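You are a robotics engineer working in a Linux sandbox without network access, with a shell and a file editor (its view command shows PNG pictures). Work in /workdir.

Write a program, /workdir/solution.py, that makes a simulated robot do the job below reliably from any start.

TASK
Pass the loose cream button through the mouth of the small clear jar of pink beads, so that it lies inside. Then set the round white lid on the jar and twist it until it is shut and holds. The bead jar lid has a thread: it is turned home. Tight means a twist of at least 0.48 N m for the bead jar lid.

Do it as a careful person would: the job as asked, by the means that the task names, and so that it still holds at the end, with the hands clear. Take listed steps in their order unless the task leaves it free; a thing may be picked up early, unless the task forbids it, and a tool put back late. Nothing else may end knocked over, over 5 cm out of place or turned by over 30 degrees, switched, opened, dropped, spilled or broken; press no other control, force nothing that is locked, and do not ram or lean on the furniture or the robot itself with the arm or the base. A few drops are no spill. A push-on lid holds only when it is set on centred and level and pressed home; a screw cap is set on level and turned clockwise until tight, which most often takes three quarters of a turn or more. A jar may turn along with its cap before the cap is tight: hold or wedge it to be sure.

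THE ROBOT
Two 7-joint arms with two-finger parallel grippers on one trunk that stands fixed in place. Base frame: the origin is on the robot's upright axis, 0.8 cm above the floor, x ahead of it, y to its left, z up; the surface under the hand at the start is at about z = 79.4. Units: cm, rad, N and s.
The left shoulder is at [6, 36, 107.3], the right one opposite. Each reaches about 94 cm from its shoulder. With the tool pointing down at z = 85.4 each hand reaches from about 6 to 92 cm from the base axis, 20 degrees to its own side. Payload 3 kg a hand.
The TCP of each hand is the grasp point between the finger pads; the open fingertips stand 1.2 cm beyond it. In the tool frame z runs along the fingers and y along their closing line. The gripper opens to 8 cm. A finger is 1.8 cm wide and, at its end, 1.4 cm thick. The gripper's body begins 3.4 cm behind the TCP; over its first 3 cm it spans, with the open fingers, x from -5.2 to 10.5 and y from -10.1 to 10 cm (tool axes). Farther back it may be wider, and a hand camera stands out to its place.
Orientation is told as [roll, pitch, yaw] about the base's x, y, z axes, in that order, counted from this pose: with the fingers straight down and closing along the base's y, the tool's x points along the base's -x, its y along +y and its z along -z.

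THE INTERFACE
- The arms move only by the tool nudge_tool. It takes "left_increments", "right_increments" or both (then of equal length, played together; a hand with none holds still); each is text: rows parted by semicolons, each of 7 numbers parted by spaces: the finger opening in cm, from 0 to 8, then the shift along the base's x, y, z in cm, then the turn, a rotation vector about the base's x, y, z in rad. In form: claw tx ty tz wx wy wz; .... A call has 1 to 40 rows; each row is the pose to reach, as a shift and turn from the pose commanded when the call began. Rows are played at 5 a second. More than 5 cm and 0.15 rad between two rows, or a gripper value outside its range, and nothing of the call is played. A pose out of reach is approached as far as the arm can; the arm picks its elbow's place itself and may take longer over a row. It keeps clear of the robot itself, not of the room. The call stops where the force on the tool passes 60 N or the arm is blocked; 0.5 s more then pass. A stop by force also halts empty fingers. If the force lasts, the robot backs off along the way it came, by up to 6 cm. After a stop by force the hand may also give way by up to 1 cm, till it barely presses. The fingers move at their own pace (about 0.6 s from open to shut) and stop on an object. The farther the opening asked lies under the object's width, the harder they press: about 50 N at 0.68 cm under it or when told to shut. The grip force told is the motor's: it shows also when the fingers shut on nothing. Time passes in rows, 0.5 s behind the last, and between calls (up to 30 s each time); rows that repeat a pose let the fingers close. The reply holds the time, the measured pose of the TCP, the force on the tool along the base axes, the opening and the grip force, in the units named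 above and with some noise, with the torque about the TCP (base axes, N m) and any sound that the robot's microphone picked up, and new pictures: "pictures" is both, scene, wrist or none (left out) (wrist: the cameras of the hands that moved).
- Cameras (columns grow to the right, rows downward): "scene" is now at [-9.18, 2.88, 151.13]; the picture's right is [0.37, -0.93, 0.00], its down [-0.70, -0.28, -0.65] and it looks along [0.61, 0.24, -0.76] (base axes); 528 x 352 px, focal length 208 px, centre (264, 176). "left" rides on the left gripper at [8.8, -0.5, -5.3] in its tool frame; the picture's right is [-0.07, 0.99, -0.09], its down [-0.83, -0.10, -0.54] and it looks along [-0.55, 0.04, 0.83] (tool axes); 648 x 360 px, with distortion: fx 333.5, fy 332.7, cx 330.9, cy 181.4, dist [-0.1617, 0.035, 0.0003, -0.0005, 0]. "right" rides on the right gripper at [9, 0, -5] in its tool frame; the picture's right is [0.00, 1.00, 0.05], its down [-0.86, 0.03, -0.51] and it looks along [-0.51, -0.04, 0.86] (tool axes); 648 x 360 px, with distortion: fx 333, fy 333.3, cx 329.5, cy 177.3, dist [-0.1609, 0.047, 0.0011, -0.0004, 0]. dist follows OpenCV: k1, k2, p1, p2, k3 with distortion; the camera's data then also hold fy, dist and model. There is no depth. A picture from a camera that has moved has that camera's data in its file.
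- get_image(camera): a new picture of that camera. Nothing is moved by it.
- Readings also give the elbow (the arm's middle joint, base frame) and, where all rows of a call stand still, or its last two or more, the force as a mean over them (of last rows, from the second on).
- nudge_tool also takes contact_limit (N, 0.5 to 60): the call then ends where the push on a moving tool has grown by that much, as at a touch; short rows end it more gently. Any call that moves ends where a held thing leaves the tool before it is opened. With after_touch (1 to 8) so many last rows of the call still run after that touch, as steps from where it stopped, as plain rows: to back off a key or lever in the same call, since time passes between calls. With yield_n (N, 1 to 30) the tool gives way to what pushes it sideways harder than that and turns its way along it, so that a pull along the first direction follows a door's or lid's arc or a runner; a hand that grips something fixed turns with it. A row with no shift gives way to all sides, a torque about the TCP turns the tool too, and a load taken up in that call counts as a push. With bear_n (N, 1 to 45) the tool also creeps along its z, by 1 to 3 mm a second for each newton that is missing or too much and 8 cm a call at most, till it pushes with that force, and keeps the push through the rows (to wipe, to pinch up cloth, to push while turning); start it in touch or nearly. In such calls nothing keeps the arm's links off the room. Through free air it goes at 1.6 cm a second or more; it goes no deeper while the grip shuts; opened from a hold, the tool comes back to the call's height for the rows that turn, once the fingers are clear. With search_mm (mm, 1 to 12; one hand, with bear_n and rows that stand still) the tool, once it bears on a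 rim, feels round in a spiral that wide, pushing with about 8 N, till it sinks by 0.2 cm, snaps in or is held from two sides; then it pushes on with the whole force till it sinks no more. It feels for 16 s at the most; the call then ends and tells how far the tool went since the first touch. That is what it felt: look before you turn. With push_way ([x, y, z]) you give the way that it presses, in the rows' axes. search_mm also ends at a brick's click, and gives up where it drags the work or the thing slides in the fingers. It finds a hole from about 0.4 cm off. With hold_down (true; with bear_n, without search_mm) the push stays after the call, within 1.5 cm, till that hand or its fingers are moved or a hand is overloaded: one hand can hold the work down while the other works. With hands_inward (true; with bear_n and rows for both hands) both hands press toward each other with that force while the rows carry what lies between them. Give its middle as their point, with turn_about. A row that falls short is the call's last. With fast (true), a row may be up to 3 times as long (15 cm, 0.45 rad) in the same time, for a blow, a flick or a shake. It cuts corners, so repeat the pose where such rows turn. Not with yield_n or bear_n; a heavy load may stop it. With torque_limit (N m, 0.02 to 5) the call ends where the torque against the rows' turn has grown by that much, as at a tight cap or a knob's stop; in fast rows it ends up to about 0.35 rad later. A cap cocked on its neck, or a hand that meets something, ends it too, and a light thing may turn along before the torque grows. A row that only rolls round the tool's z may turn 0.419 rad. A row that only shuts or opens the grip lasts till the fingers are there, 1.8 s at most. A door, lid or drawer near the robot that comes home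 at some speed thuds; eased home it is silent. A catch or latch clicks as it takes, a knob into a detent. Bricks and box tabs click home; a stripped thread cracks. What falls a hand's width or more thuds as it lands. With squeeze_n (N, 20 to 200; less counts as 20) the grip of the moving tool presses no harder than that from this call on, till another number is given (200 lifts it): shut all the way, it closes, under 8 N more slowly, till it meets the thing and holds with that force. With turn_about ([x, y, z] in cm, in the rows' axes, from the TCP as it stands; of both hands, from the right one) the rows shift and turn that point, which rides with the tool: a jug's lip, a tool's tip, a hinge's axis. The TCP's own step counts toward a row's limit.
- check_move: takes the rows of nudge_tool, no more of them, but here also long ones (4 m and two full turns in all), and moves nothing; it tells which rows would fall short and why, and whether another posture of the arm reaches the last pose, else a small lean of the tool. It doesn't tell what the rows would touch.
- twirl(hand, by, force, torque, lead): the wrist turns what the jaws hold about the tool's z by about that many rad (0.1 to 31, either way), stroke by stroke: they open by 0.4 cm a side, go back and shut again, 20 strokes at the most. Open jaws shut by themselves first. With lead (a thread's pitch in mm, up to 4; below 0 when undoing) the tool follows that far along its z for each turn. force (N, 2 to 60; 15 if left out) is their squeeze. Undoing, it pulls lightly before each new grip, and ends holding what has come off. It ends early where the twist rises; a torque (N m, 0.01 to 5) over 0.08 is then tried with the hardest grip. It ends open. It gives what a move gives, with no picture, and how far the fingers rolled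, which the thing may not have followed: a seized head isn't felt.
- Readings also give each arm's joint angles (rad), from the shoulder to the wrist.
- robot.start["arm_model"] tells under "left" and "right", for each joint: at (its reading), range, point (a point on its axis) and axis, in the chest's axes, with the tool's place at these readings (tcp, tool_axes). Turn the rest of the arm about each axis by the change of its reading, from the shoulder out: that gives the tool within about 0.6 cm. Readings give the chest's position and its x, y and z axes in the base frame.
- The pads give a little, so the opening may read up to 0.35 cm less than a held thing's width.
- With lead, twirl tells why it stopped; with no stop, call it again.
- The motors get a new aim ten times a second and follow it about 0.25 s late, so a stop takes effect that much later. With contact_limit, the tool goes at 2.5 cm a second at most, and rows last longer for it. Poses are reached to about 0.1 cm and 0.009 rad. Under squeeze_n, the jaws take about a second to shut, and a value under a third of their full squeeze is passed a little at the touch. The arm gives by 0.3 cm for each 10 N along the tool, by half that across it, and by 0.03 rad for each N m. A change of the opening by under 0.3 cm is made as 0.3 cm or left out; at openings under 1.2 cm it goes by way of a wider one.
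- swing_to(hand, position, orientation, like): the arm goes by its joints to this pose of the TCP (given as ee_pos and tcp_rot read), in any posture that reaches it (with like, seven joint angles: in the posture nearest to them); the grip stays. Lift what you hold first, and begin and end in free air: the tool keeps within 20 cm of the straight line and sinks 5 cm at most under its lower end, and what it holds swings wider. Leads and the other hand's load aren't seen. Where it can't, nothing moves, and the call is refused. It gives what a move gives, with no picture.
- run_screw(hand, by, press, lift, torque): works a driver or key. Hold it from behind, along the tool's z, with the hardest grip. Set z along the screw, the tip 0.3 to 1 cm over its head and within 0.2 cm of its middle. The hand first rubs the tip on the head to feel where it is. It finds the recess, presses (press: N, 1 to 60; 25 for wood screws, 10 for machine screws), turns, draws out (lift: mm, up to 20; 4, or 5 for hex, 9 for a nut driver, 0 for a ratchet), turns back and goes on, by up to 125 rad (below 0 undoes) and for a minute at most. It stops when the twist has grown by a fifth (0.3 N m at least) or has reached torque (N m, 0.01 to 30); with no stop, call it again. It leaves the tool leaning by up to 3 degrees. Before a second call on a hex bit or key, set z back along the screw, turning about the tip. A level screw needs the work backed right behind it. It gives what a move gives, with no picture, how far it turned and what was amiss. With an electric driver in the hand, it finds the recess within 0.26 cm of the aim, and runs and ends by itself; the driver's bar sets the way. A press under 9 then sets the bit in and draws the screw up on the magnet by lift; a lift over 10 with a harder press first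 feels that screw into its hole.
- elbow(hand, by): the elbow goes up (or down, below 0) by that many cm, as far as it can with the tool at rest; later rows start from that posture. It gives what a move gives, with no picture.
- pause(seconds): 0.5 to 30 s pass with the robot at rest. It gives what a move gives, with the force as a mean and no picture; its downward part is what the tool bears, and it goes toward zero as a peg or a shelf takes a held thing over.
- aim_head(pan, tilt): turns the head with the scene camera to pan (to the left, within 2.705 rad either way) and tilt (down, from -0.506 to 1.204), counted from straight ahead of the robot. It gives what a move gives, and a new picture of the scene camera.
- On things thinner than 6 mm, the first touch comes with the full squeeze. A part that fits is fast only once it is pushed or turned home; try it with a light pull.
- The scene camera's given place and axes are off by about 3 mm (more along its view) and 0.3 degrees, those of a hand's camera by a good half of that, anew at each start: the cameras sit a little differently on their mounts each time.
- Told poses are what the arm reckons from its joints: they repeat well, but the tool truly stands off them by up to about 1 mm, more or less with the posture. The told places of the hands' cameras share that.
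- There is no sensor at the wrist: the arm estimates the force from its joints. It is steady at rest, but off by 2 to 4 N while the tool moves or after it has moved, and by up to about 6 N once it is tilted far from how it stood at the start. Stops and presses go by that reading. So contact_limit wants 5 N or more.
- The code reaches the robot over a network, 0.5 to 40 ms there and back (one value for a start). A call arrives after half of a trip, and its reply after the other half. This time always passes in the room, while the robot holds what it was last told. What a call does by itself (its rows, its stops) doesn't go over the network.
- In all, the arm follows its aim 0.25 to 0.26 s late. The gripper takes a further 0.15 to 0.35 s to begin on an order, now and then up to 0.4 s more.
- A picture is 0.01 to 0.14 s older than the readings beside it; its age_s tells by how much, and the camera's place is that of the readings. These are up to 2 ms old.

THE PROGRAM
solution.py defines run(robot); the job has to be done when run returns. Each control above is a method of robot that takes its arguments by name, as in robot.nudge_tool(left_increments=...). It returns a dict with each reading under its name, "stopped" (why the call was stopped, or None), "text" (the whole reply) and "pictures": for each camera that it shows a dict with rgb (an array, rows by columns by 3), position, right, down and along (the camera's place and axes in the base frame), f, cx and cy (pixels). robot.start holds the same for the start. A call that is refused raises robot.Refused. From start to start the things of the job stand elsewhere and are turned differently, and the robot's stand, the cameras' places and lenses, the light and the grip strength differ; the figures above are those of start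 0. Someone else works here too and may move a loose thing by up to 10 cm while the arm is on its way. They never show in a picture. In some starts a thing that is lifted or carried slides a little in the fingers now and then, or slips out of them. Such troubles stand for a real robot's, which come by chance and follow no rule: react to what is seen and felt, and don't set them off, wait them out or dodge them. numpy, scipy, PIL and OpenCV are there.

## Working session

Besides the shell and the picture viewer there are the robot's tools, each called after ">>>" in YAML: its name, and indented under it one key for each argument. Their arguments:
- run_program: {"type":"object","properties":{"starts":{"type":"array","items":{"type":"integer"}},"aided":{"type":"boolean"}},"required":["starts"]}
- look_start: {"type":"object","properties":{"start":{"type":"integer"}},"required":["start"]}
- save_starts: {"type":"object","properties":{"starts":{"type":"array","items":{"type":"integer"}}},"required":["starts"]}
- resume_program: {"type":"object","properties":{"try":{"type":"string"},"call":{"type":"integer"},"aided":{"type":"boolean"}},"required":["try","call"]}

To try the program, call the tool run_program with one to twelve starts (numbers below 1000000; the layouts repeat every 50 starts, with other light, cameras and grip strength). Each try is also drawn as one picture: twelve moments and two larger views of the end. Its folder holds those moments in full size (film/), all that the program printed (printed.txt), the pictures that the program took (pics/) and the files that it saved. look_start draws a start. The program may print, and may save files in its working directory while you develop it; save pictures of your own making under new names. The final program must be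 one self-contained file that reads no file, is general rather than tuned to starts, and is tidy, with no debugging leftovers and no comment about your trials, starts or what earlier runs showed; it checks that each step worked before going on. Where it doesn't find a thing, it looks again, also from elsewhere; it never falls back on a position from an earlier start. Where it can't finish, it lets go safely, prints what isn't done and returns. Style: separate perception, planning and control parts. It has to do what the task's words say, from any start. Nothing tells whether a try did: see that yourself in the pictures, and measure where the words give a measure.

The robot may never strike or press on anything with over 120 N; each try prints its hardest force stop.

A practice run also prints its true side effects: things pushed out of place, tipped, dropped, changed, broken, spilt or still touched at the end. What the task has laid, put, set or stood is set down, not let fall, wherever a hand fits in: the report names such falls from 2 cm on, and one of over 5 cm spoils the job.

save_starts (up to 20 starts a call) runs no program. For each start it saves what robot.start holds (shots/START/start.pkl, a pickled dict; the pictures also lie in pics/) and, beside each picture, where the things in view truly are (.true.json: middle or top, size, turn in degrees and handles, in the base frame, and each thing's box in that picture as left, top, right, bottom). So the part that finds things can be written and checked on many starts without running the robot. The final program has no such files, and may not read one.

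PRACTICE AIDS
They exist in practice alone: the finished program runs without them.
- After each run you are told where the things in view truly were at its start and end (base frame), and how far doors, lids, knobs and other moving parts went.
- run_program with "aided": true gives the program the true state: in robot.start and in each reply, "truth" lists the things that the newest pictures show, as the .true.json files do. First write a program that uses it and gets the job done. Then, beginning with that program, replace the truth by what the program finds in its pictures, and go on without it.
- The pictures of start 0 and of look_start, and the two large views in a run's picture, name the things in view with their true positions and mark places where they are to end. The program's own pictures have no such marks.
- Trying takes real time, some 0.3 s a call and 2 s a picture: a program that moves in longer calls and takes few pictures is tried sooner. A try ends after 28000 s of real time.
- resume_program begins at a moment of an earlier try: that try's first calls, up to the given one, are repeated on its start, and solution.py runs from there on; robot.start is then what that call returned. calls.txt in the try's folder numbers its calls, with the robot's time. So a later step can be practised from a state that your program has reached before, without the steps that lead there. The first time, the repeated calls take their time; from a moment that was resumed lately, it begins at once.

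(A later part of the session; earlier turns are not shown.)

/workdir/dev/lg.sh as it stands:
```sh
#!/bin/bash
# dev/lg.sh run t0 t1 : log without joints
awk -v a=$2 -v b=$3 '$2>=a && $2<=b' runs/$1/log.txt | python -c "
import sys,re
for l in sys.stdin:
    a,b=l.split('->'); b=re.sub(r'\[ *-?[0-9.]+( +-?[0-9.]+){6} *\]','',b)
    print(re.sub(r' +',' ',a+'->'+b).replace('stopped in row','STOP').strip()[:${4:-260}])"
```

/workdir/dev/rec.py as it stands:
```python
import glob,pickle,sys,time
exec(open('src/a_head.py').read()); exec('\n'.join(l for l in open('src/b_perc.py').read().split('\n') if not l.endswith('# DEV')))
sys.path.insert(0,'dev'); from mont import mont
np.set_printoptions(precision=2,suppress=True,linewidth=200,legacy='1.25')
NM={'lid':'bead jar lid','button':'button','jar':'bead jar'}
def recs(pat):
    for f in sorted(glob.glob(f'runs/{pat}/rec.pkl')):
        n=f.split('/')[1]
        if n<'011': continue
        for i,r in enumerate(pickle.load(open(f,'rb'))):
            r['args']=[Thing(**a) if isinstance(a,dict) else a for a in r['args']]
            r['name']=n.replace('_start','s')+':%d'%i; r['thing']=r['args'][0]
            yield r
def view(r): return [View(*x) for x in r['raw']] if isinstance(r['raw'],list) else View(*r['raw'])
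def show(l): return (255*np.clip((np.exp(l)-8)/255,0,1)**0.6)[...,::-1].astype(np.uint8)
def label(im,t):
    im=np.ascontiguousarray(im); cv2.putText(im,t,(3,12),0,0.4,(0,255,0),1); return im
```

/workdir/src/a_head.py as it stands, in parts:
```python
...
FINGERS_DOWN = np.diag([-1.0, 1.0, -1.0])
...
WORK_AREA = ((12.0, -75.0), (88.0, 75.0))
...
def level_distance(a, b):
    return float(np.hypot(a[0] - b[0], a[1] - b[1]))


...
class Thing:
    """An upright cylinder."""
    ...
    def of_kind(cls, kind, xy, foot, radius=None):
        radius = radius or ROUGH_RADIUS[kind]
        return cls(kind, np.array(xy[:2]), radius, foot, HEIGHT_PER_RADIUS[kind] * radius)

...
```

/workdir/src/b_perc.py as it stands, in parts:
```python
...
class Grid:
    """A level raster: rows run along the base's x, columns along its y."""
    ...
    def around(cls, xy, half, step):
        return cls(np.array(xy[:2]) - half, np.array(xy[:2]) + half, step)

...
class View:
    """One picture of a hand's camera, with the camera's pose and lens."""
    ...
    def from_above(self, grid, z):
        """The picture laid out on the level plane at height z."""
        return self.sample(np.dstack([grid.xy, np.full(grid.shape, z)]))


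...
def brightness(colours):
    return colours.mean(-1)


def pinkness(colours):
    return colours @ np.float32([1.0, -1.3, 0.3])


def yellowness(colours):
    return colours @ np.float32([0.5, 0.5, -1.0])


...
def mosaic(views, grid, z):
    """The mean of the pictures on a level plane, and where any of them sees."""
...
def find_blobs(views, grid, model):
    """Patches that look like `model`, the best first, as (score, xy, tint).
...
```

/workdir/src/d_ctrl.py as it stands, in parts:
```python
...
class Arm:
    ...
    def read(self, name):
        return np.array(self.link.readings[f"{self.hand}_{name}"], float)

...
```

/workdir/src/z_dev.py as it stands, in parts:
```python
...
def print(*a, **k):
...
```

```bash
cd /workdir
cat > dev/t7.py <<'E'
exec(open('dev/rec.py').read())
ims=[]
for r in list(recs('026_start50'))[:3]:
    V=view(r); z=r['thing'].foot; c=r['truth']['bead jar']['centre']; o=r['name']+' %.1f '%z
    for s,xy,tint in find_blobs(V,Grid(*WORK_AREA,0.2),Thing.of_kind('jar',(0,0),z))[:8]:
        true=level_distance(xy,c)<2
        o+=f"{'*' if true else ''}[{xy[0]:.0f},{xy[1]:.0f} s{s:.2f} p{pinkness(tint):.2f} y{yellowness(tint):.2f} b{brightness(tint):.2f}] "
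    print(o)
    col,seen=mosaic(V,Grid(*WORK_AREA,0.2),z+2); ims.append(show(col)[::-1,::-1])
cv2.imwrite('dev/a.png',np.vstack(ims[:2]))
E
python dev/t7.py; for s in 5 8 11; do echo == $s; sed -n '/ok: putting/,$p' runs/026_start$s/dev.txt | grep -v -e mouth -e survey -e shift | cut -c1-170 | head -26; done; sed -n '1,/ok: putting/p' runs/026_start11/dev.txt | grep -v mouth\ 0 | cut -c1-150
```

```text
026s50:0 79.7 [76,-60 s0.47 p1.07 y0.38 b-0.85] [74,-54 s0.23 p0.81 y0.35 b-0.86] 
026s50:1 79.7 [74,-54 s0.32 p0.81 y0.33 b-0.86] 
026s50:2 79.7 [76,-50 s0.16 p0.87 y0.43 b-0.80] 
== 5
   ok: putting the button into the jar 100.2
   locate lid err [-0.07  0.03] dia 5.49 [5.5, 5.5, 1.3] z 81.43 82.65 [81.3, 82.6] [-0.01  0.1 ]
   grasp right 1.9 0.8 0.0
   in place lid [-0.17 -0.06]
   locate jar err [-0.01  0.1 ] dia 5.54 [5.5, 5.5, 7.0] z 81.43 88.37 [81.3, 88.3] [-0.01  0.1 ]
   !! inject carry lid 3
Setback in setting the lid on the jar: injected: the held thing left the tool
   check: right hand would fall short: row 7, 8 (row 7: joint 2, 7 at its end (1 is at the shoulder); short by 0.3 cm and 0.489 rad; another posture of the arm reaches th
Setback in setting the lid on the jar: the lid is no longer where it was
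Setback in setting the lid on the jar: the lid is nowhere to be seen
Setback in setting the lid on the jar: the lid is nowhere to be seen
Setback in setting the lid on the jar: the lid is nowhere to be seen
Setback in setting the lid on the jar: the lid is nowhere to be seen
Setback in setting the lid on the jar: the lid is nowhere to be seen
Setback in setting the lid on the jar: the lid is nowhere to be seen
   ok: taking the hands away 381.3
Not done: setting the lid on the jar, turning the lid home, tightening the lid
== 8
   ok: putting the button into the jar 104.4
   locate lid err [-0.    0.08] dia 5.5 [5.5, 5.5, 1.3] z 80.55 81.77 [80.5, 81.8] [-0.25  0.13]
   grasp right 1.99 0.48 0.0
   in place lid [-0.5  -0.15]
   locate jar err [ 0.08 -0.03] dia 5.55 [5.5, 5.5, 7.0] z 80.55 87.49 [80.5, 87.5] [-0.25  0.13]
   !! inject offset 1
   in place jar [-0.79  0.08]
   touch [0.01 0.02 0.05]
   felt round [ 0.52 -0.16  0.04] None
   lid below rim 1.3
   ok: setting the lid on the jar 181.9
   check: right hand would fall short: row 7, 8 (row 7: joint 7 at its end (1 is at the shoulder); short by 0.2 cm and 1.885 rad; another posture of the arm reaches the l
Setback in turning the lid home: the lid is no longer where it was
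Setback in turning the lid home: the lid is nowhere to be seen
Setback in turning the lid home: the lid is nowhere to be seen
Setback in turning the lid home: the lid is nowhere to be seen
Setback in turning the lid home: the lid is nowhere to be seen
Setback in turning the lid home: the lid is nowhere to be seen
Setback in turning the lid home: the lid is nowhere to be seen
Setback in turning the lid home: the lid is nowhere to be seen
   ok: taking the hands away 468.9
Not done: turning the lid home, tightening the lid
== 11
   ok: putting the button into the jar 160.2
   locate lid err [-0.08  0.03] dia 5.11 [5.1, 5.1, 1.2] z 74.93 76.15 [74.9, 76.1] [-0.34  0.28]
   grasp right 1.99 0.46 0.0
   in place lid [-0.56 -0.02]
   locate jar err [-0.03 -0.08] dia 5.11 [5.1, 5.0, 6.4] z 74.93 81.37 [74.9, 81.3] [-0.34  0.28]
   !! inject carry lid 2
Setback in setting the lid on the jar: injected: the held thing left the tool
   locate lid err [-0.05 -0.09] dia 5.12 [5.1, 5.1, 1.2] z 74.93 76.11 [74.9, 76.1] [-0.13 -0.07]
   grasp left 1.85 0.01 0.0
   in place lid [-0.24 -0.09]
   locate jar err [ 0.02 -0.07] dia 5.09 [5.1, 5.0, 6.4] z 74.93 81.37 [74.9, 81.3] [-0.13 -0.07]
   in place jar [-0.05 -0.11]
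   touch [ 0.02  0.01 -0.03]
   felt round [ 0.6  -0.17 -0.04] None
   lid below rim 0.03
Setback in setting the lid on the jar: the lid lies on the rim, not round the neck
   locate lid err [ 0.   -0.01] dia 5.12 [5.1, 5.1, 1.2] z 81.34 82.51 [81.3, 82.5] [-0.13 -0.07]
   grasp left 2.0 -0.56 0.0
   in place lid [-0.25  0.06]
   locate jar err [ 0.05 -0.01] dia 5.1 [5.1, 5.0, 6.4] z 74.93 81.37 [74.9, 81.3] [-0.13 -0.07]
   in place jar [-0.17 -0.1 ]
   touch [ 0.04 -0.07 -0.01]
   felt round [ 0.48 -0.41 -0.04] None
   lid below rim 0.0
Setback in setting the lid on the jar: the lid lies on the rim, not round the neck
   locate lid err [-0.03 -0.06] dia 5.11 [5.1, 5.1, 1.2] z 81.36 82.54 [81.3, 82.5] [-0.13 -0.07]
   survey 75.43 [('button', array([63.61, 22.84])), ('lid', array([ 64.97, -11.39])), ('jar', array([52.58,  6.53])), ('glass', array([59. , 39.6]))]
   locate jar err [-0.04 -0.04] dia 5.3 [5.1, 5.0, 6.4] z 75.43 82.1 [74.9, 81.3] [-0.13 -0.07]
   check: left hand would fall short: row 7, 8 (row 7: joint 2, 7 at its end (1 is at the shoulder); short by 0.6 cm and 0.524 rad; another posture of
   locate button err [-0.09  0.  ] dia 1.99 [2.1, 2.1, 0.4] z 75.43 75.76 [74.9, 75.2] [-0.13 -0.07]
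   grasp left 2.0 -0.22 0.0
   in place button [-0.69  0.06]
   locate jar err [ 0.01 -0.05] dia 5.3 [5.1, 5.0, 6.4] z 74.93 81.61 [74.9, 81.3] [-0.13 -0.07]
   !! inject locate jar 2
   in place jar None
Setback in putting the button into the jar: the jar's mouth is not under the fingers
   locate jar err [-0.01 -0.07] dia 5.3 [5.1, 5.0, 6.4] z 74.93 81.61 [74.9, 81.3] [-0.13 -0.07]
   button area 0.0
   locate jar err [ 0.   -0.08] dia 5.3 [5.1, 5.0, 6.4] z 74.93 81.61 [74.9, 81.3] [-0.13 -0.07]
   locate button err [-0.03 -0.04] dia 2.04 [2.1, 2.1, 0.4] z 74.93 75.25 [74.9, 75.2] [-0.13 -0.07]
   grasp left 2.0 -0.22 0.0
   in place button [-0.24 -0.01]
   locate jar err [-0.   -0.09] dia 5.3 [5.1, 5.0, 6.4] z 74.93 81.61 [74.9, 81.3] [-0.13 -0.07]
   in place jar [ 0.   -0.21]
   rim jar err [-0.   -0.09] dia 5.3 [5.1, 5.0, 6.4] z 74.93 81.37 [74.9, 81.3] 74.92999999999999
   locate jar err [ 0.   -0.07] dia 5.3 [5.1, 5.0, 6.4] z 74.93 81.37 [74.9, 81.3] [-0.13 -0.07]
   button area 0.95
   ok: putting the button into the jar 160.2
```

View /workdir/dev/a.png

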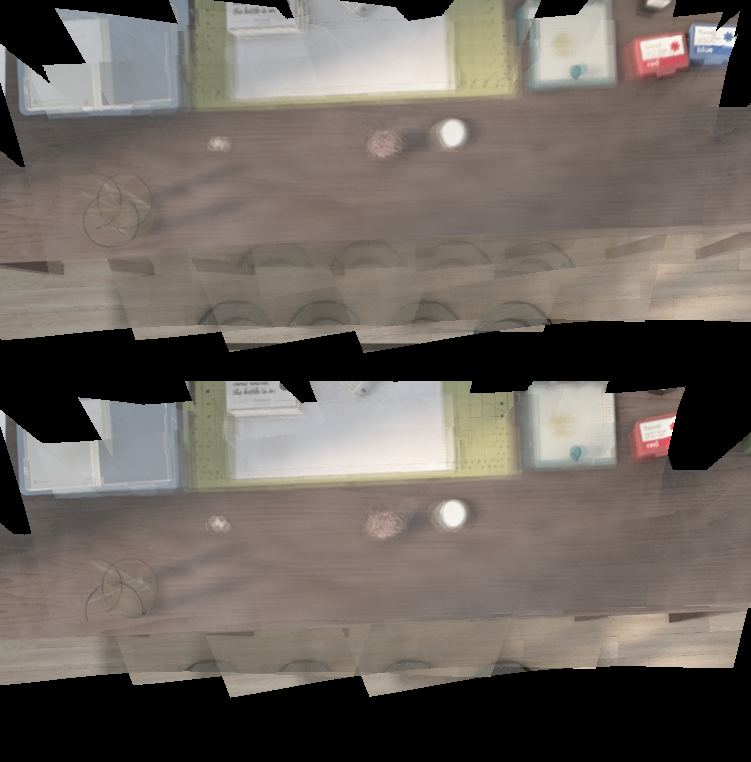

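```bash
cd /workdir
dev/lg.sh 026_start5 118 140 330 | sed 's/the force on the tool.*row.s li//' | tail -9; echo; dev/lg.sh 026_start8 130 183 400| sed 's/the force on the tool.*row.s li//' | tail -13; echo; dev/lg.sh 026_start11 215 300 600| sed 's/the force on the tool.*row.s li//' | grep -B3 -A7 -m1 search
```

```text
92 124.1 nudge r 1 [ 0. 0.05 0. -0.06 -0. 0. -0. ] -> [44.44 -5.7 92.38] [0. 0.5 2.14] [0. 1.7 0.2] 5.41 [[44.8, -6.1, 91.6], [46.8, -10.8, 84.7], [46.7, -10.3, 84.8]]
95 127.9 nudge r 6 [ 0. 2.24 -4.48 -0.21 0.42 0.27 -0. ] -> [ 46.69 -10.18 92.2 ] [-0. 0. 2.13] [ 1.2 2.7 -0.1] 5.41 [[46.8, -10.3, 91.2], [46.8, -10.8, 84.7], [46.7, -10.3, 84.8]]
96 128.9 nudge r 1 [ 0. -0.01 0. -1.12 -0. 0. 0.01] {'contact_limit': 10} -> [ 46.66 -10.17 91.04] [ 0.01 -0. 2.15] [1.8 0.4 1.1] 5.41 [[46.7, -10.3, 90.1], [46.8, -10.8, 84.7], [46.7, -10.3, 84.8]]
97 130.4 nudge r 3 [5.91 0. 0. 0. 0. 0. 0. ] -> [ 46.63 -10.15 91.08] [ 0. -0. 2.15] [1.5 2.6 0.4] 5.92 [[46.6, -10.2, 88.6], [46.8, -10.8, 84.7], [46.7, -10.3, 84.8]]
98 133.5 nudge r 3 [0. 0. 0. 0. 0. 0. 0.] -> [ 46.63 -10.16 91.08] [ 0. -0. 2.15] [1.5 2.7 0.5] 0.0 [[46.6, -10.2, 88.6], [46.8, -10.8, 84.7], [46.7, -10.3, 84.8]]
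99 134.6 nudge r 3 [0. 0. 0. 0. 0. 0. 0.] -> [ 46.63 -10.16 91.08] [ 0. -0. 2.15] [1.6 2.7 0.4] 0.0 [[46.6, -10.2, 88.6], [46.8, -10.8, 84.7], [46.7, -10.3, 84.8]]
100 135.8 nudge r 3 [0.05 0. 0. 0. 0. 0. 0. ] -> [ 46.63 -10.16 91.08] [ 0. -0. 2.15] [1.5 2.7 0.4] 0.0 [[46.6, -10.2, 88.6], [46.8, -10.8, 84.7], [46.7, -10.3, 84.8]]
101 137.3 nudge r 3 [0.4 0. 0. 0. 0. 0. 0. ] -> [ 46.63 -10.16 91.08] [ 0. -0. 2.15] [1.6 2.7 0.4] 0.41 [[46.6, -10.2, 88.6], [46.8, -10.8, 84.7], [46.7, -10.3, 84.8]]
102 138.4 nudge r 3 [0.8 0. 0. 0. 0. 0. 0. ] -> [ 46.63 -10.15 91.08] [ 0. -0. 2.15] [1.5 2.8 0.4] 0.8 [[46.6, -10.2, 88.6], [46.8, -10.8, 84.7], [46.7, -10.3, 84.8]]

104 143.5 nudge r 6 [ 0. -3.22 4.42 -0.21 -0.38 -0.32 -0.01] -> [42.98 -4.67 91.33] [ 0.01 -0. -0.88] [ 0.8 0.3 -0.5] 5.4 [[43.0, -4.7, 90.4], [42.4, -5.0, 83.9], [42.2, -5.1, 84.0]]
105 144.5 nudge r 1 [ 0. -0.02 -0.03 -1.13 -0. 0.01 0. ] {'contact_limit': 10} -> [42.91 -4.71 90.26] [-0. -0. -0.88] [ 1.3 -0.5 -0.3] 5.4 [[42.9, -4.7, 89.3], [42.4, -5.0, 83.9], [42.2, -5.1, 84.0]]
108 148.4 nudge r 17 [ 0. 0.02 0.01 -2.46 0.01 -0. 0. ] {'contact_limit': 6.0} -> [42.97 -4.68 89.05] [ 0. 0. -0.88] [0.4 0.6 1.1] 5.4 STOP 11 (right hand):  [[43.0, -4.7, 88.1], [42.4, -4.9, 83.9], [42.3, -5.1, 84.0]]
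109 165.5 nudge r 3 [0. 0. 0. 0. 0. 0. 0.] {'bear_n': 8, 'search_mm': 5} -> [43.48 -4.86 89.04] [ 0.01 0. -0.88] [2.3 1.8 7.8] 5.4 [[43.5, -4.9, 88.1], [42.9, -5.1, 83.9], [42.8, -5.3, 84.0]] ['the right tool went since the first touch: [0.47, -0.2, 0.0]']
110 167.5 nudge r 3 [5.45 0. 0. 0. 0. 0. 0. ] -> [43.47 -4.87 89.03] [ 0. 0. -0.88] [ 1.2 1.6 -1.1] 5.4 [[49.9, 0.6, 81.1], [42.9, -5.1, 83.9], [42.7, -5.3, 84.0]]
111 168.6 nudge r 3 [5.8 0. 0. 0. 0. 0. 0. ] -> [43.47 -4.87 89.03] [ 0. 0. -0.88] [ 1.2 1.6 -1.4] 5.8 [[49.9, 0.6, 81.1], [42.9, -5.1, 83.9], [42.7, -5.3, 84.0]]
112 169.8 nudge r 3 [6.2 0. 0. 0. 0. 0. 0. ] -> [43.47 -4.87 89.03] [ 0. 0. -0.88] [ 1.2 1.5 -1.1] 6.19 [[49.9, 0.6, 81.1], [42.9, -5.1, 83.9], [42.7, -5.3, 84.0]]
115 172.3 nudge r 3 [7.39 0. 0. 0. 0. 0. 0. ] -> [43.47 -4.87 89.03] [ 0. 0. -0.88] [ 1.2 1.6 -1.2] 7.39 [[49.9, 0.6, 81.1], [42.9, -5.1, 83.9], [42.7, -5.3, 84.0]]
118 174.1 nudge r 1 [ 7.39 0. 0. 1. -0. 0. -0. ] -> [43.37 -4.89 89.75] [ 0. 0. -0.88] [ 0.8 1.6 -2.3] 7.39 [[49.9, 0.6, 81.1], [42.9, -5.1, 83.9], [42.7, -5.3, 84.0]]
119 175.0 nudge r 2 [ 7.39 0.13 0. 1.46 -0. 0. -0. ] -> [43.48 -5.02 91.2 ] [-0.01 0. -0.88] [-1. 1. -2.2] 7.39 [[49.9, 0.6, 81.1], [42.9, -5.1, 83.9], [42.7, -5.3, 84.0]]
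120 176.7 nudge r 3 [1.5 0. 0. 0. 0. 0. 0. ] -> [43.49 -5.03 91.2 ] [-0.01 0. -0.88] [-1.4 0.9 -1.9] 1.53 [[49.9, 0.6, 81.1], [42.9, -5.1, 83.9], [42.7, -5.3, 84.0]]
121 181.2 nudge r 20 [ 1.5 0.01 0.14 -2.99 0. -0.01 0. ] {'contact_limit': 6.0} -> [43.6 -4.83 88.67] [ 0. 0. -0.88] [-0.1 1.5 -0.4] 1.53 STOP 20 (right hand):  [[49.9, 0.6, 81.1], [43.0, -5.1, 83.9], [42.8, -5.2, 84.0]]
122 181.9 nudge r 1 [ 1.5 0. 0. 1. -0. 0. -0. ] -> [43.54 -4.84 89.7 ] [ 0. 0. -0.88] [ 0.4 -0.3 -3.2] 1.53 [[49.9, 0.6, 81.1], [43.0, -5.1, 83.9], [42.8, -5.2, 84.0]]

189 252.1 nudge l 1 [ 0. -0.01 0.02 -1.58 0. 0. -0.01] {'contact_limit': 10} -> [52.95 6.35 84.03] [0. 0. 0.93] [-0.9 0.4 -0.8] 4.96 [[52.9, 6.4, 83.1], [53.2, 6.2, 77.9], [52.9, 6.4, 78.1]]
192 253.9 nudge l 1 [ 0. -0.03 0.01 0.01 0. -0. 0.01] -> [52.96 6.35 84.06] [0. 0. 0.94] [-0.9 0.5 -1.2] 4.96 [[52.9, 6.4, 83.1], [53.2, 6.2, 77.9], [52.9, 6.4, 78.1]]
193 256.6 nudge l 16 [ 0. -0.02 0.01 -2.39 0. -0. -0. ] {'contact_limit': 6.0} -> [52.96 6.37 82.84] [0. 0. 0.94] [-0.2 0.1 -0.8] 4.96 STOP 11 (left hand): n [[53.0, 6.4, 81.9], [53.2, 6.2, 77.9], [52.9, 6.4, 78.1]]
194 273.6 nudge l 3 [0. 0. 0. 0. 0. 0. 0.] {'bear_n': 8, 'search_mm': 5} -> [53.54 6.19 82.83] [0. 0. 0.94] [0.8 2.7 5.9] 4.96 [[53.5, 6.2, 81.9], [54.3, 6.1, 77.9], [54.0, 6.2, 78.1]] ['the left tool went since the first touch: [0.54, -0.14, 0.0]']
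195 276.1 nudge l 3 [5.01 0. 0. 0. 0. 0. 0. ] -> [53.52 6.22 82.83] [0. 0. 0.94] [ 1.1 -0.8 -1.9] 5.24 [[53.5, 6.3, 81.9], [54.3, 6.1, 77.9], [54.0, 6.2, 78.1]]
196 277.8 nudge l 3 [5.36 0. 0. 0. 0. 0. 0. ] -> [53.52 6.22 82.85] [0. 0. 0.94] [ 0.9 -1.5 -2.6] 5.54 [[53.5, 6.3, 81.9], [54.3, 6.1, 77.9], [54.0, 6.2, 78.1]]
197 278.9 nudge l 3 [5.76 0. 0. 0. 0. 0. 0. ] -> [53.52 6.22 82.85] [0. 0. 0.94] [ 1. -1.5 -2.6] 5.84 [[53.5, 6.3, 81.9], [54.3, 6.1, 77.9], [54.0, 6.2, 78.1]]
200 281.4 nudge l 3 [7.04 0. 0. 0. 0. 0. 0. ] -> [53.52 6.22 82.85] [0. 0. 0.94] [ 1. -1.5 -2.5] 7.04 [[53.5, 6.3, 81.9], [54.3, 6.1, 77.9], [54.0, 6.2, 78.1]]
203 283.2 nudge l 1 [7.04 0. 0. 1. 0. 0. 0. ] -> [53.37 6.11 83.62] [0. 0. 0.94] [ 0.7 0.1 -2. ] 7.04 [[53.5, 6.3, 81.9], [54.3, 6.1, 77.9], [54.0, 6.2, 78.1]]
204 284.1 nudge l 2 [7.04 0.15 0.05 1.28 0. 0. 0. ] -> [53.61 6.17 84.94] [0. 0. 0.94] [ 0.8 -0.6 -1. ] 7.04 [[53.5, 6.3, 81.9], [54.3, 6.1, 77.9], [54.0, 6.2, 78.1]]
205 286.8 nudge l 3 [1.5 0. 0. 0. 0. 0. 0. ] -> [53.61 6.19 84.84] [0. 0. 0.94] [ 2. -1. -1.6] 1.54 [[53.5, 6.3, 81.9], [54.3, 6.1, 77.9], [54.0, 6.2, 78.1]]
```

>>> save_starts:
  starts: [100,101,102,104,105,106,107,108,109,110,111,112,113,114,115,116,117,118,119,120]

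```text
shots/100: start.pkl, pics/000_scene.true.json, pics/000_right.true.json, pics/000_left.true.json
shots/101: start.pkl, pics/000_scene.true.json, pics/000_right.true.json, pics/000_left.true.json
shots/102: start.pkl, pics/000_scene.true.json, pics/000_right.true.json, pics/000_left.true.json
shots/104: start.pkl, pics/000_scene.true.json, pics/000_right.true.json, pics/000_left.true.json
shots/105: start.pkl, pics/000_scene.true.json, pics/000_right.true.json, pics/000_left.true.json
shots/106: start.pkl, pics/000_scene.true.json, pics/000_right.true.json, pics/000_left.true.json
shots/107: start.pkl, pics/000_scene.true.json, pics/000_right.true.json, pics/000_left.true.json
shots/108: start.pkl, pics/000_scene.true.json, pics/000_right.true.json, pics/000_left.true.json
shots/109: start.pkl, pics/000_scene.true.json, pics/000_right.true.json, pics/000_left.true.json
shots/110: start.pkl, pics/000_scene.true.json, pics/000_right.true.json, pics/000_left.true.json
shots/111: start.pkl, pics/000_scene.true.json, pics/000_right.true.json, pics/000_left.true.json
shots/112: start.pkl, pics/000_scene.true.json, pics/000_right.true.json, pics/000_left.true.json
shots/113: start.pkl, pics/000_scene.true.json, pics/000_right.true.json, pics/000_left.true.json
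shots/114: start.pkl, pics/000_scene.true.json, pics/000_right.true.json, pics/000_left.true.json
shots/115: start.pkl, pics/000_scene.true.json, pics/000_right.true.json, pics/000_left.true.json
shots/116: start.pkl, pics/000_scene.true.json, pics/000_right.true.json, pics/000_left.true.json
shots/117: start.pkl, pics/000_scene.true.json, pics/000_right.true.json, pics/000_left.true.json
shots/118: start.pkl, pics/000_scene.true.json, pics/000_right.true.json, pics/000_left.true.json
shots/119: start.pkl, pics/000_scene.true.json, pics/000_right.true.json, pics/000_left.true.json
shots/120: start.pkl, pics/000_scene.true.json, pics/000_right.true.json, pics/000_left.true.json
```

```bash
cd /workdir
cat > dev/held.py <<'E'
import re,sys,glob,numpy as np
from scipy.spatial.transform import Rotation as R
np.set_printoptions(precision=2,suppress=True,linewidth=250)
for f in sorted(glob.glob(f'runs/{sys.argv[1]}/log.txt')):
    out={'lid':[],'button':[]}
    for l in open(f):
        p=l.split(None,5)
        if p[2]!='nudge': continue
        ar=re.findall(r'\[([-\d\. e]*)\]',l)
        row=np.array(ar[0].split(),float); pos=np.array(ar[1].split(),float); rot=np.array(ar[2].split(),float)
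        gap=float(re.search(r'\] ([\d\.]+) \[',l).group(1))
        m=re.search(r'\[\[.*?\]\]',l)
        if not m or row[0]!=0 or gap<1: continue
        T=eval(m.group(0))
        if len(T)<3: continue
        k='lid' if gap>4 else 'button'; c=np.array(T[0] if k=='lid' else T[1])
        if k=='lid' and 'bear' in l: break
        v=(c-pos)@(R.from_euler('xyz',rot).as_matrix()@np.diag([-1,1,-1]))
        out[k].append('%.1f/%.1f'%(v[0],v[2]))
    print(f.split('/')[1],'B',*out['button'][:9],'| L',*out['lid'][:8])
E
python dev/held.py '02[1236]*'; grep -h -e touch -e 'felt round' runs/02[236]*/dev.txt runs/021*/printed.txt | cut -c1-40 | tr '\n' ' ' | sed 's/touch/\ntouch/g' | tr -s ' '
```

```text
021_start2 B -0.0/1.2 -3.2/10.5 -0.5/1.3 -0.6/1.2 -0.4/1.3 -0.4/1.3 -0.4/1.3 -0.4/1.4 | L -0.1/0.9 -0.1/0.9 -0.2/0.9 -0.1/0.9 -0.1/0.9 -0.1/1.0
021_start3 B -0.1/1.2 -0.1/1.2 -0.1/1.2 0.0/1.2 0.0/1.2 -0.1/1.1 0.0/1.2 -0.1/1.1 -0.7/1.3 | L -0.0/0.9 -0.1/0.9 -0.0/0.9 -0.0/0.9 0.0/0.9 0.0/0.9 0.0/0.9 -0.0/0.9
021_start4 B -0.0/1.1 0.0/1.2 -0.0/1.1 0.0/1.2 0.0/1.2 -0.0/1.1 -0.0/1.1 | L -0.0/0.9 -0.1/0.9 -0.1/0.9 -0.0/0.8 -0.1/0.9 -0.1/0.9 0.1/0.9
021_start6 B -0.1/1.1 -0.1/1.2 -0.1/1.1 -0.1/1.2 -0.1/1.1 -0.1/1.2 -0.0/1.2 | L 0.0/0.9 -0.0/0.9 -0.0/0.9 0.0/1.0 -0.1/0.9 -0.0/0.9 0.0/0.9 -0.0/1.0
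022_start1 B -0.6/1.2 -0.6/1.2 -0.7/1.2 -0.7/1.2 -0.7/1.3 -0.6/1.3 -0.6/1.3 -0.6/1.2 | L 0.1/0.9 0.2/1.0 0.2/1.0 0.1/0.9 0.2/0.9 0.2/0.9 0.2/0.8 0.2/0.9
022_start13 B -0.0/1.1 -0.1/1.1 -0.0/1.1 -0.0/1.1 -0.0/1.1 -0.0/1.1 0.0/1.1 0.0/1.1 | L -0.0/0.9 0.0/0.9 -0.0/0.9 0.0/0.9 -0.0/1.0 0.0/0.9 0.0/0.9 0.0/0.8
022_start14 B 0.1/1.1 0.1/1.2 0.0/1.2 0.1/1.2 0.0/1.1 0.0/1.1 -0.0/1.1 0.1/1.1 0.1/1.1 | L 0.1/0.9 0.0/0.9 -0.0/0.9 0.0/0.9 0.0/1.0 -0.0/1.0 -0.0/1.0 -0.0/1.0
022_start17 B 0.1/1.1 0.1/1.1 0.1/1.2 -0.0/1.2 0.0/1.1 0.0/1.1 0.1/1.2 0.0/1.1 0.0/1.1 | L 0.1/1.0 0.0/0.9 0.0/0.9 0.0/1.0 0.0/1.0 0.0/1.0 0.0/1.0 0.0/1.0
022_start30 B -0.0/1.2 -0.1/1.1 0.0/1.1 -0.0/1.2 0.0/1.2 -0.0/1.2 -0.0/1.1 -0.0/1.2 -0.0/1.2 | L 0.0/0.8 0.0/0.8 0.0/0.9 0.1/0.8 -0.0/0.9 -0.0/0.9 0.0/0.9 0.0/0.9
022_start53 B -0.0/1.1 -0.0/1.1 -0.1/1.1 -0.1/1.1 -0.1/1.1 -0.1/1.1 -0.1/1.1 -0.0/1.1 -0.1/1.2 | L -0.1/0.9 -0.1/0.9 -0.1/0.9 -0.1/0.9 -0.1/0.9 -0.0/1.0
023_start103 B 0.1/1.2 -5.7/9.9 0.0/1.2 0.1/1.1 0.1/1.2 0.1/1.2 0.1/1.2 0.1/1.2 0.1/1.2 | L -0.0/0.9 -0.0/0.9 -0.1/0.9 -0.0/1.0 -0.1/1.0 -0.0/1.0 -0.1/1.0 -0.0/1.0
023_start14 B 0.1/1.1 0.0/1.1 0.1/1.2 0.1/1.1 0.1/1.2 0.1/1.1 0.0/1.2 | L 0.1/0.9 -0.0/1.0 -0.0/1.0 0.0/1.0 -0.0/1.0 -0.0/1.0 -0.0/1.0 -0.0/1.0
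023_start19 B -0.0/1.1 -0.0/1.2 -0.1/1.2 -0.1/1.1 -0.1/1.1 -0.1/1.2 -0.1/1.2 -0.1/1.2 | L 0.1/1.0 0.0/0.9 0.0/1.0 0.0/0.9 0.1/0.9 0.0/0.9 0.0/0.9 0.1/0.9
023_start20 B -0.6/1.2 -0.6/1.2 -0.5/1.3 -0.5/1.3 -0.6/1.2 -0.5/1.2 -0.5/1.4 -0.5/1.3 | L 0.0/1.0 0.0/0.9 0.1/0.9 0.1/0.9 0.1/0.9 0.0/0.9 0.0/1.0 0.1/0.9
023_start25 B -0.0/1.2 -0.0/1.2 -0.0/1.2 -0.0/1.2 -0.0/1.2 -0.0/1.2 -0.0/1.2 -0.1/1.2 -0.0/5.9 | L 0.0/1.0 -0.1/1.0 0.0/1.0 0.0/1.0 0.0/1.0 0.0/1.0 -0.0/1.0 -0.0/1.0
023_start27 B 0.0/1.1 -0.0/1.2 0.0/1.2 -0.0/1.2 -0.1/1.2 -0.0/1.2 -0.1/1.2 -0.0/1.1 0.0/1.2 | L 0.0/1.0 -0.0/0.9 0.0/1.0 -0.0/0.9 0.0/0.9 -0.0/0.9 -0.0/0.9 0.0/0.9
023_start33 B -0.0/1.1 -0.0/1.0 -0.0/1.1 -0.0/1.1 -0.0/1.1 0.0/1.1 0.0/1.1 -0.0/1.1 -0.0/1.1 | L -0.0/0.9 0.0/0.9 -0.0/0.9 -0.0/0.9 -0.0/0.9 0.0/0.9 -0.0/1.0 0.0/1.0
023_start7 B 0.0/1.2 0.1/1.1 0.1/1.2 0.1/1.1 0.1/1.2 0.1/1.1 0.1/1.1 0.0/1.2 | L 0.0/0.9 -0.1/0.9 -0.0/1.0 -0.0/0.8 -0.0/0.9 -0.0/0.9 -0.2/0.9
026_start11 B -0.1/1.1 -0.1/1.1 -0.1/1.2 -0.1/1.2 -0.1/1.2 -0.0/1.2 -0.1/1.2 -0.1/1.1 -0.0/1.2 | L -0.1/0.9 -0.1/0.9 -0.1/1.0 -0.0/0.9 0.0/1.0 -0.0/1.0 -0.0/0.9 -0.0/1.0
026_start12 B 0.1/1.2 -0.0/1.2 0.1/1.2 0.2/1.2 0.1/1.2 0.2/1.2 0.1/1.2 0.2/1.2 | L 0.0/1.0 -0.0/1.0 0.0/0.9 -0.1/0.9 -0.0/0.9 -0.0/0.9 -0.1/0.9 -0.0/1.0
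026_start5 B -0.1/1.2 -0.2/1.2 -0.2/1.1 -0.2/1.1 -0.2/1.2 -0.2/1.2 | L 0.1/0.9 0.1/0.9 0.1/0.9 0.2/1.0 0.1/0.9
026_start50 B | L
026_start8 B -0.1/1.1 -0.1/1.1 -0.0/1.1 0.0/1.1 -0.0/1.1 0.0/1.1 0.1/1.1 -0.0/1.1 -0.1/1.1 | L -0.1/1.0 -0.0/0.9 -0.0/0.9 -0.0/0.9 0.0/1.0 -0.0/1.0
026_start9 B -0.1/1.2 -0.1/1.2 -0.1/1.2 -0.1/1.2 -0.1/1.2 -0.1/1.2 -0.1/1.2 | L -0.1/1.1 -0.0/1.0 -0.1/1.0 -0.1/1.1 -0.1/1.0 -0.0/1.1 -0.0/1.0 -0.0/1.0
 
touch [ 0.05 0.02 -0.52] 
touch [ 0.02 -0.03 -0.59] 
touch [ 0.06 -0.01 -0.49] 
touch [ 0. -0.01 -0.6 ] 
touch [ 0.1 0. -0.68] 
touch [-0.01 0.05 -0.62] 
touch [ 0.06 0.02 -0.57] 
touch [ 0.02 0.03 -0.51] 
touch [-0.02 -0.03 -0.59] 
touch [ 0.01 -0.03 -0.6 ] 
touch [ 0.02 0.02 -1.04] 
touch [-0. 0. -0.64] 
touch [ 0.09 -0.07 -0.62] 
touch [ 0.11 -0.04 -0.57] 
touch [ 0.02 0.01 -0.03] felt round [ 0.6 -0.17 -0.04] None 
touch [ 0.04 -0.07 -0.01] felt round [ 0.48 -0.41 -0.04] None 
touch [ 0.02 -0.02 -0.01] felt round [-0.02 -0.57 -0.01] None 
touch [ 0.01 0. -0.21] felt round [-0.08 -0.55 -0.21] None 
touch [ 0.02 0.06 -0.01] felt round [ 0.52 -0.2 -0.01] None 
touch [-0.03 -0.01 -0. ] felt round [-0.25 -0.51 -0. ] None 
touch [ 0.09 0.02 -0.02] felt round [ 0.57 -0.27 -0.03] None 
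touch [ 0.06 0.04 -0.63] 
touch [0.01 0.02 0.05] felt round [ 0.52 -0.16 0.04] None 
touch [-0. 0.04 -0.56] 
touch [ 0. -0. 0.07] felt round [ 0.13 0.07 -0.57] stoppe 
touch [ 0.01 0.02 -0.62] 
touch [ 0.06 0.03 -0.59] 
touch [-0.03 -0.05 -0.57] 
```

```bash
cd /workdir && grep -h -e 'rim jar' runs/02[236]*/dev.txt | cut -c1-110 | sed 's/.*dia 5.3//' | tr '\n' ';'; echo; grep -e 'lid below' -e 'locate lid' runs/023_start25/dev.txt; grep "limit': 5" runs/023_start25/log.txt | cut -c1-200; python - <<'E'
import json,glob,collections
c=collections.Counter()
for f in glob.glob('shots/*/pics/*.true.json'):
    d=json.load(open(f)); d=d if isinstance(d,list) else d['things']
    for t in d:
        if t['name'] in('bead jar lid','button') and 'centre' in t: c[t['name'],tuple((k,str(v)) for k,v in t.items() if 'tilt' in k or 'up' in k)]+=1; last=t
print(c,last)
E
python - <<'E'
import glob,re,numpy as np
for f in sorted(glob.glob('/workdir/runs/02[236]*/dev.txt')):
    s=open(f).read()
    if 'touch' not in s: continue
    l=[x for x in s[:s.index('touch')].split('\n') if 'locate jar' in x][-1]
    m=re.search(r'dia ([\d.]+) .* z ([\d.]+) ([\d.]+) \[([\d.]+), ([\d.]+)\]',l); d,f0,t,F,T=map(float,m.groups())
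    print('%.2f/%.2f'%(t-f0-1.26*d,float(re.search(r'touch \[.* (-?[\d.]+) *\]',s).group(1))/d*2),end=' ')
E
```

```text
 [4.8, 4.8, 6.1] z 70.88 77.01 [70.9, 77.0] 70.88156683037754; [5.6, 5.5, 7.1] z 81.6 88.63 [81.6, 88.6] 81.5982024011992; [5.0, 4.9, 6.3] z 73.42 79.71 [73.4, 79.7] 73.42; [5.5, 5.4, 6.9] z 80.74 87.65 [80.7, 87.6] 80.7382024011992; [5.6, 5.6, 7.1] z 82.41 89.56 [82.4, 89.5] 82.4082024011992; [5.5, 5.4, 6.9] z 80.39 87.3 [80.3, 87.3] 80.38551501871873; [5.5, 5.4, 6.9] z 80.41 87.32 [80.3, 87.3] 80.4082024011992; [5.0, 4.9, 6.3] z 73.41 79.71 [73.4, 79.7] 73.4082024011992; [5.3, 5.3, 6.8] z 78.01 84.78 [78.0, 84.8] 78.00999999999999; [4.8, 4.8, 6.1] z 69.15 75.26 [69.1, 75.2] 69.14677429600401; [5.5, 5.5, 7.0] z 79.63 86.59 [79.6, 86.6] 79.62730540404596; [5.6, 5.6, 7.1] z 82.63 89.72 [82.6, 89.7] 82.6282024011992; [5.0, 5.0, 6.4] z 72.43 78.8 [72.4, 78.8] 72.43462163233515; [5.1, 5.0, 6.4] z 74.93 81.37 [74.9, 81.3] 74.92999999999999; [5.0, 5.0, 6.4] z 73.06 79.45 [73.0, 79.4] 73.06; [5.5, 5.5, 7.0] z 81.43 88.37 [81.3, 88.3] 81.42999999999999; [5.5, 5.5, 7.0] z 80.55 87.49 [80.5, 87.5] 80.54910060014994; [4.8, 4.8, 6.1] z 69.93 76.05 [69.9, 76.0] 69.92999999999999;
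   locate lid err [-0.05  0.06] dia 4.86 [4.9, 4.9, 1.1] z 71.18 72.4 [71.1, 72.3] [-0.01  0.04]
   lid below rim 1.09
   locate lid err [-0.04 -0.01] dia 4.87 [4.9, 4.9, 1.1] z 76.77 77.91 [76.8, 77.9] [-0.01  0.04]
   lid below rim 1.34
   locate lid err [0.   0.01] dia 4.87 [4.9, 4.9, 1.1] z 76.52 77.66 [76.5, 77.6] [-0.01  0.04]
67 91.3 nudge l 19 [ 0.   -0.02  0.03 -2.73 -0.   -0.   -0.  ] {'contact_limit': 5.0} -> [52.73  1.59 80.08] [ 0.01  0.   -2.29] [ 0.9 -1.2  0.1] 1.02 [-0.18  0.77  0.81  2.04 -0.88  0.71 -1.09] stopp
Counter({('bead jar lid', (('tilt', '0'),)): 168, ('button', (('tilt', '0'),)): 156}) {'name': 'bead jar lid', 'centre': [56.2, -22.6, 81.2], 'size': [5.5, 5.5, 1.3], 'yaw': -45.0, 'tilt': 0, 'foot_top_z': [80.6, 81.8], 'box': [-19, -9, 59, 53]}
-0.01/-0.21 -0.06/-0.21 -0.05/-0.19 -0.05/-0.22 0.06/-0.24 -0.07/-0.22 -0.06/-0.21 -0.04/-0.20 -0.02/-0.22 0.01/-0.25 0.47/-0.42 -0.07/-0.23 -0.02/-0.22 -0.02/-0.22 0.03/-0.01 0.00/-0.25 -0.05/0.02 -0.03/-0.23 
```

```bash
cd /workdir && cat > dev/t8.py <<'E'
exec(open('dev/rec.py').read()); import json
ims=[]
for n in sorted(int(x.split('/')[1]) for x in glob.glob('shots/*/start.pkl')):
    s=pickle.load(open(f'shots/{n}/start.pkl','rb'))
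    c=None
    for f in glob.glob(f'shots/{n}/pics/*.true.json'):
        d=json.load(open(f)); d=d if isinstance(d,list) else d['things']
        for t in d:
            if t['name']=='bead jar' and 'centre' in t: c=np.array(t['centre'])
    best=None
    for h in('left','right','scene'):
        p=s['pictures'][h]
        v=View(p,np.array(s['left_ee_pos'])+[0,0,500],FINGERS_DOWN,8); v.free[:]=1
        col,seen=v.from_above(Grid.around(c,6,0.1),c[2]-1)
        if seen.mean()>.8: break
    ims.append(label(show(col),f'{n}{h[0]}'))
while len(ims)%11: ims.append(ims[0]*0)
cv2.imwrite('dev/a.png',np.vstack([np.hstack(ims[i:i+11]) for i in range(0,len(ims),11)]))
E
python dev/t8.py
```

```text
(no output)
```

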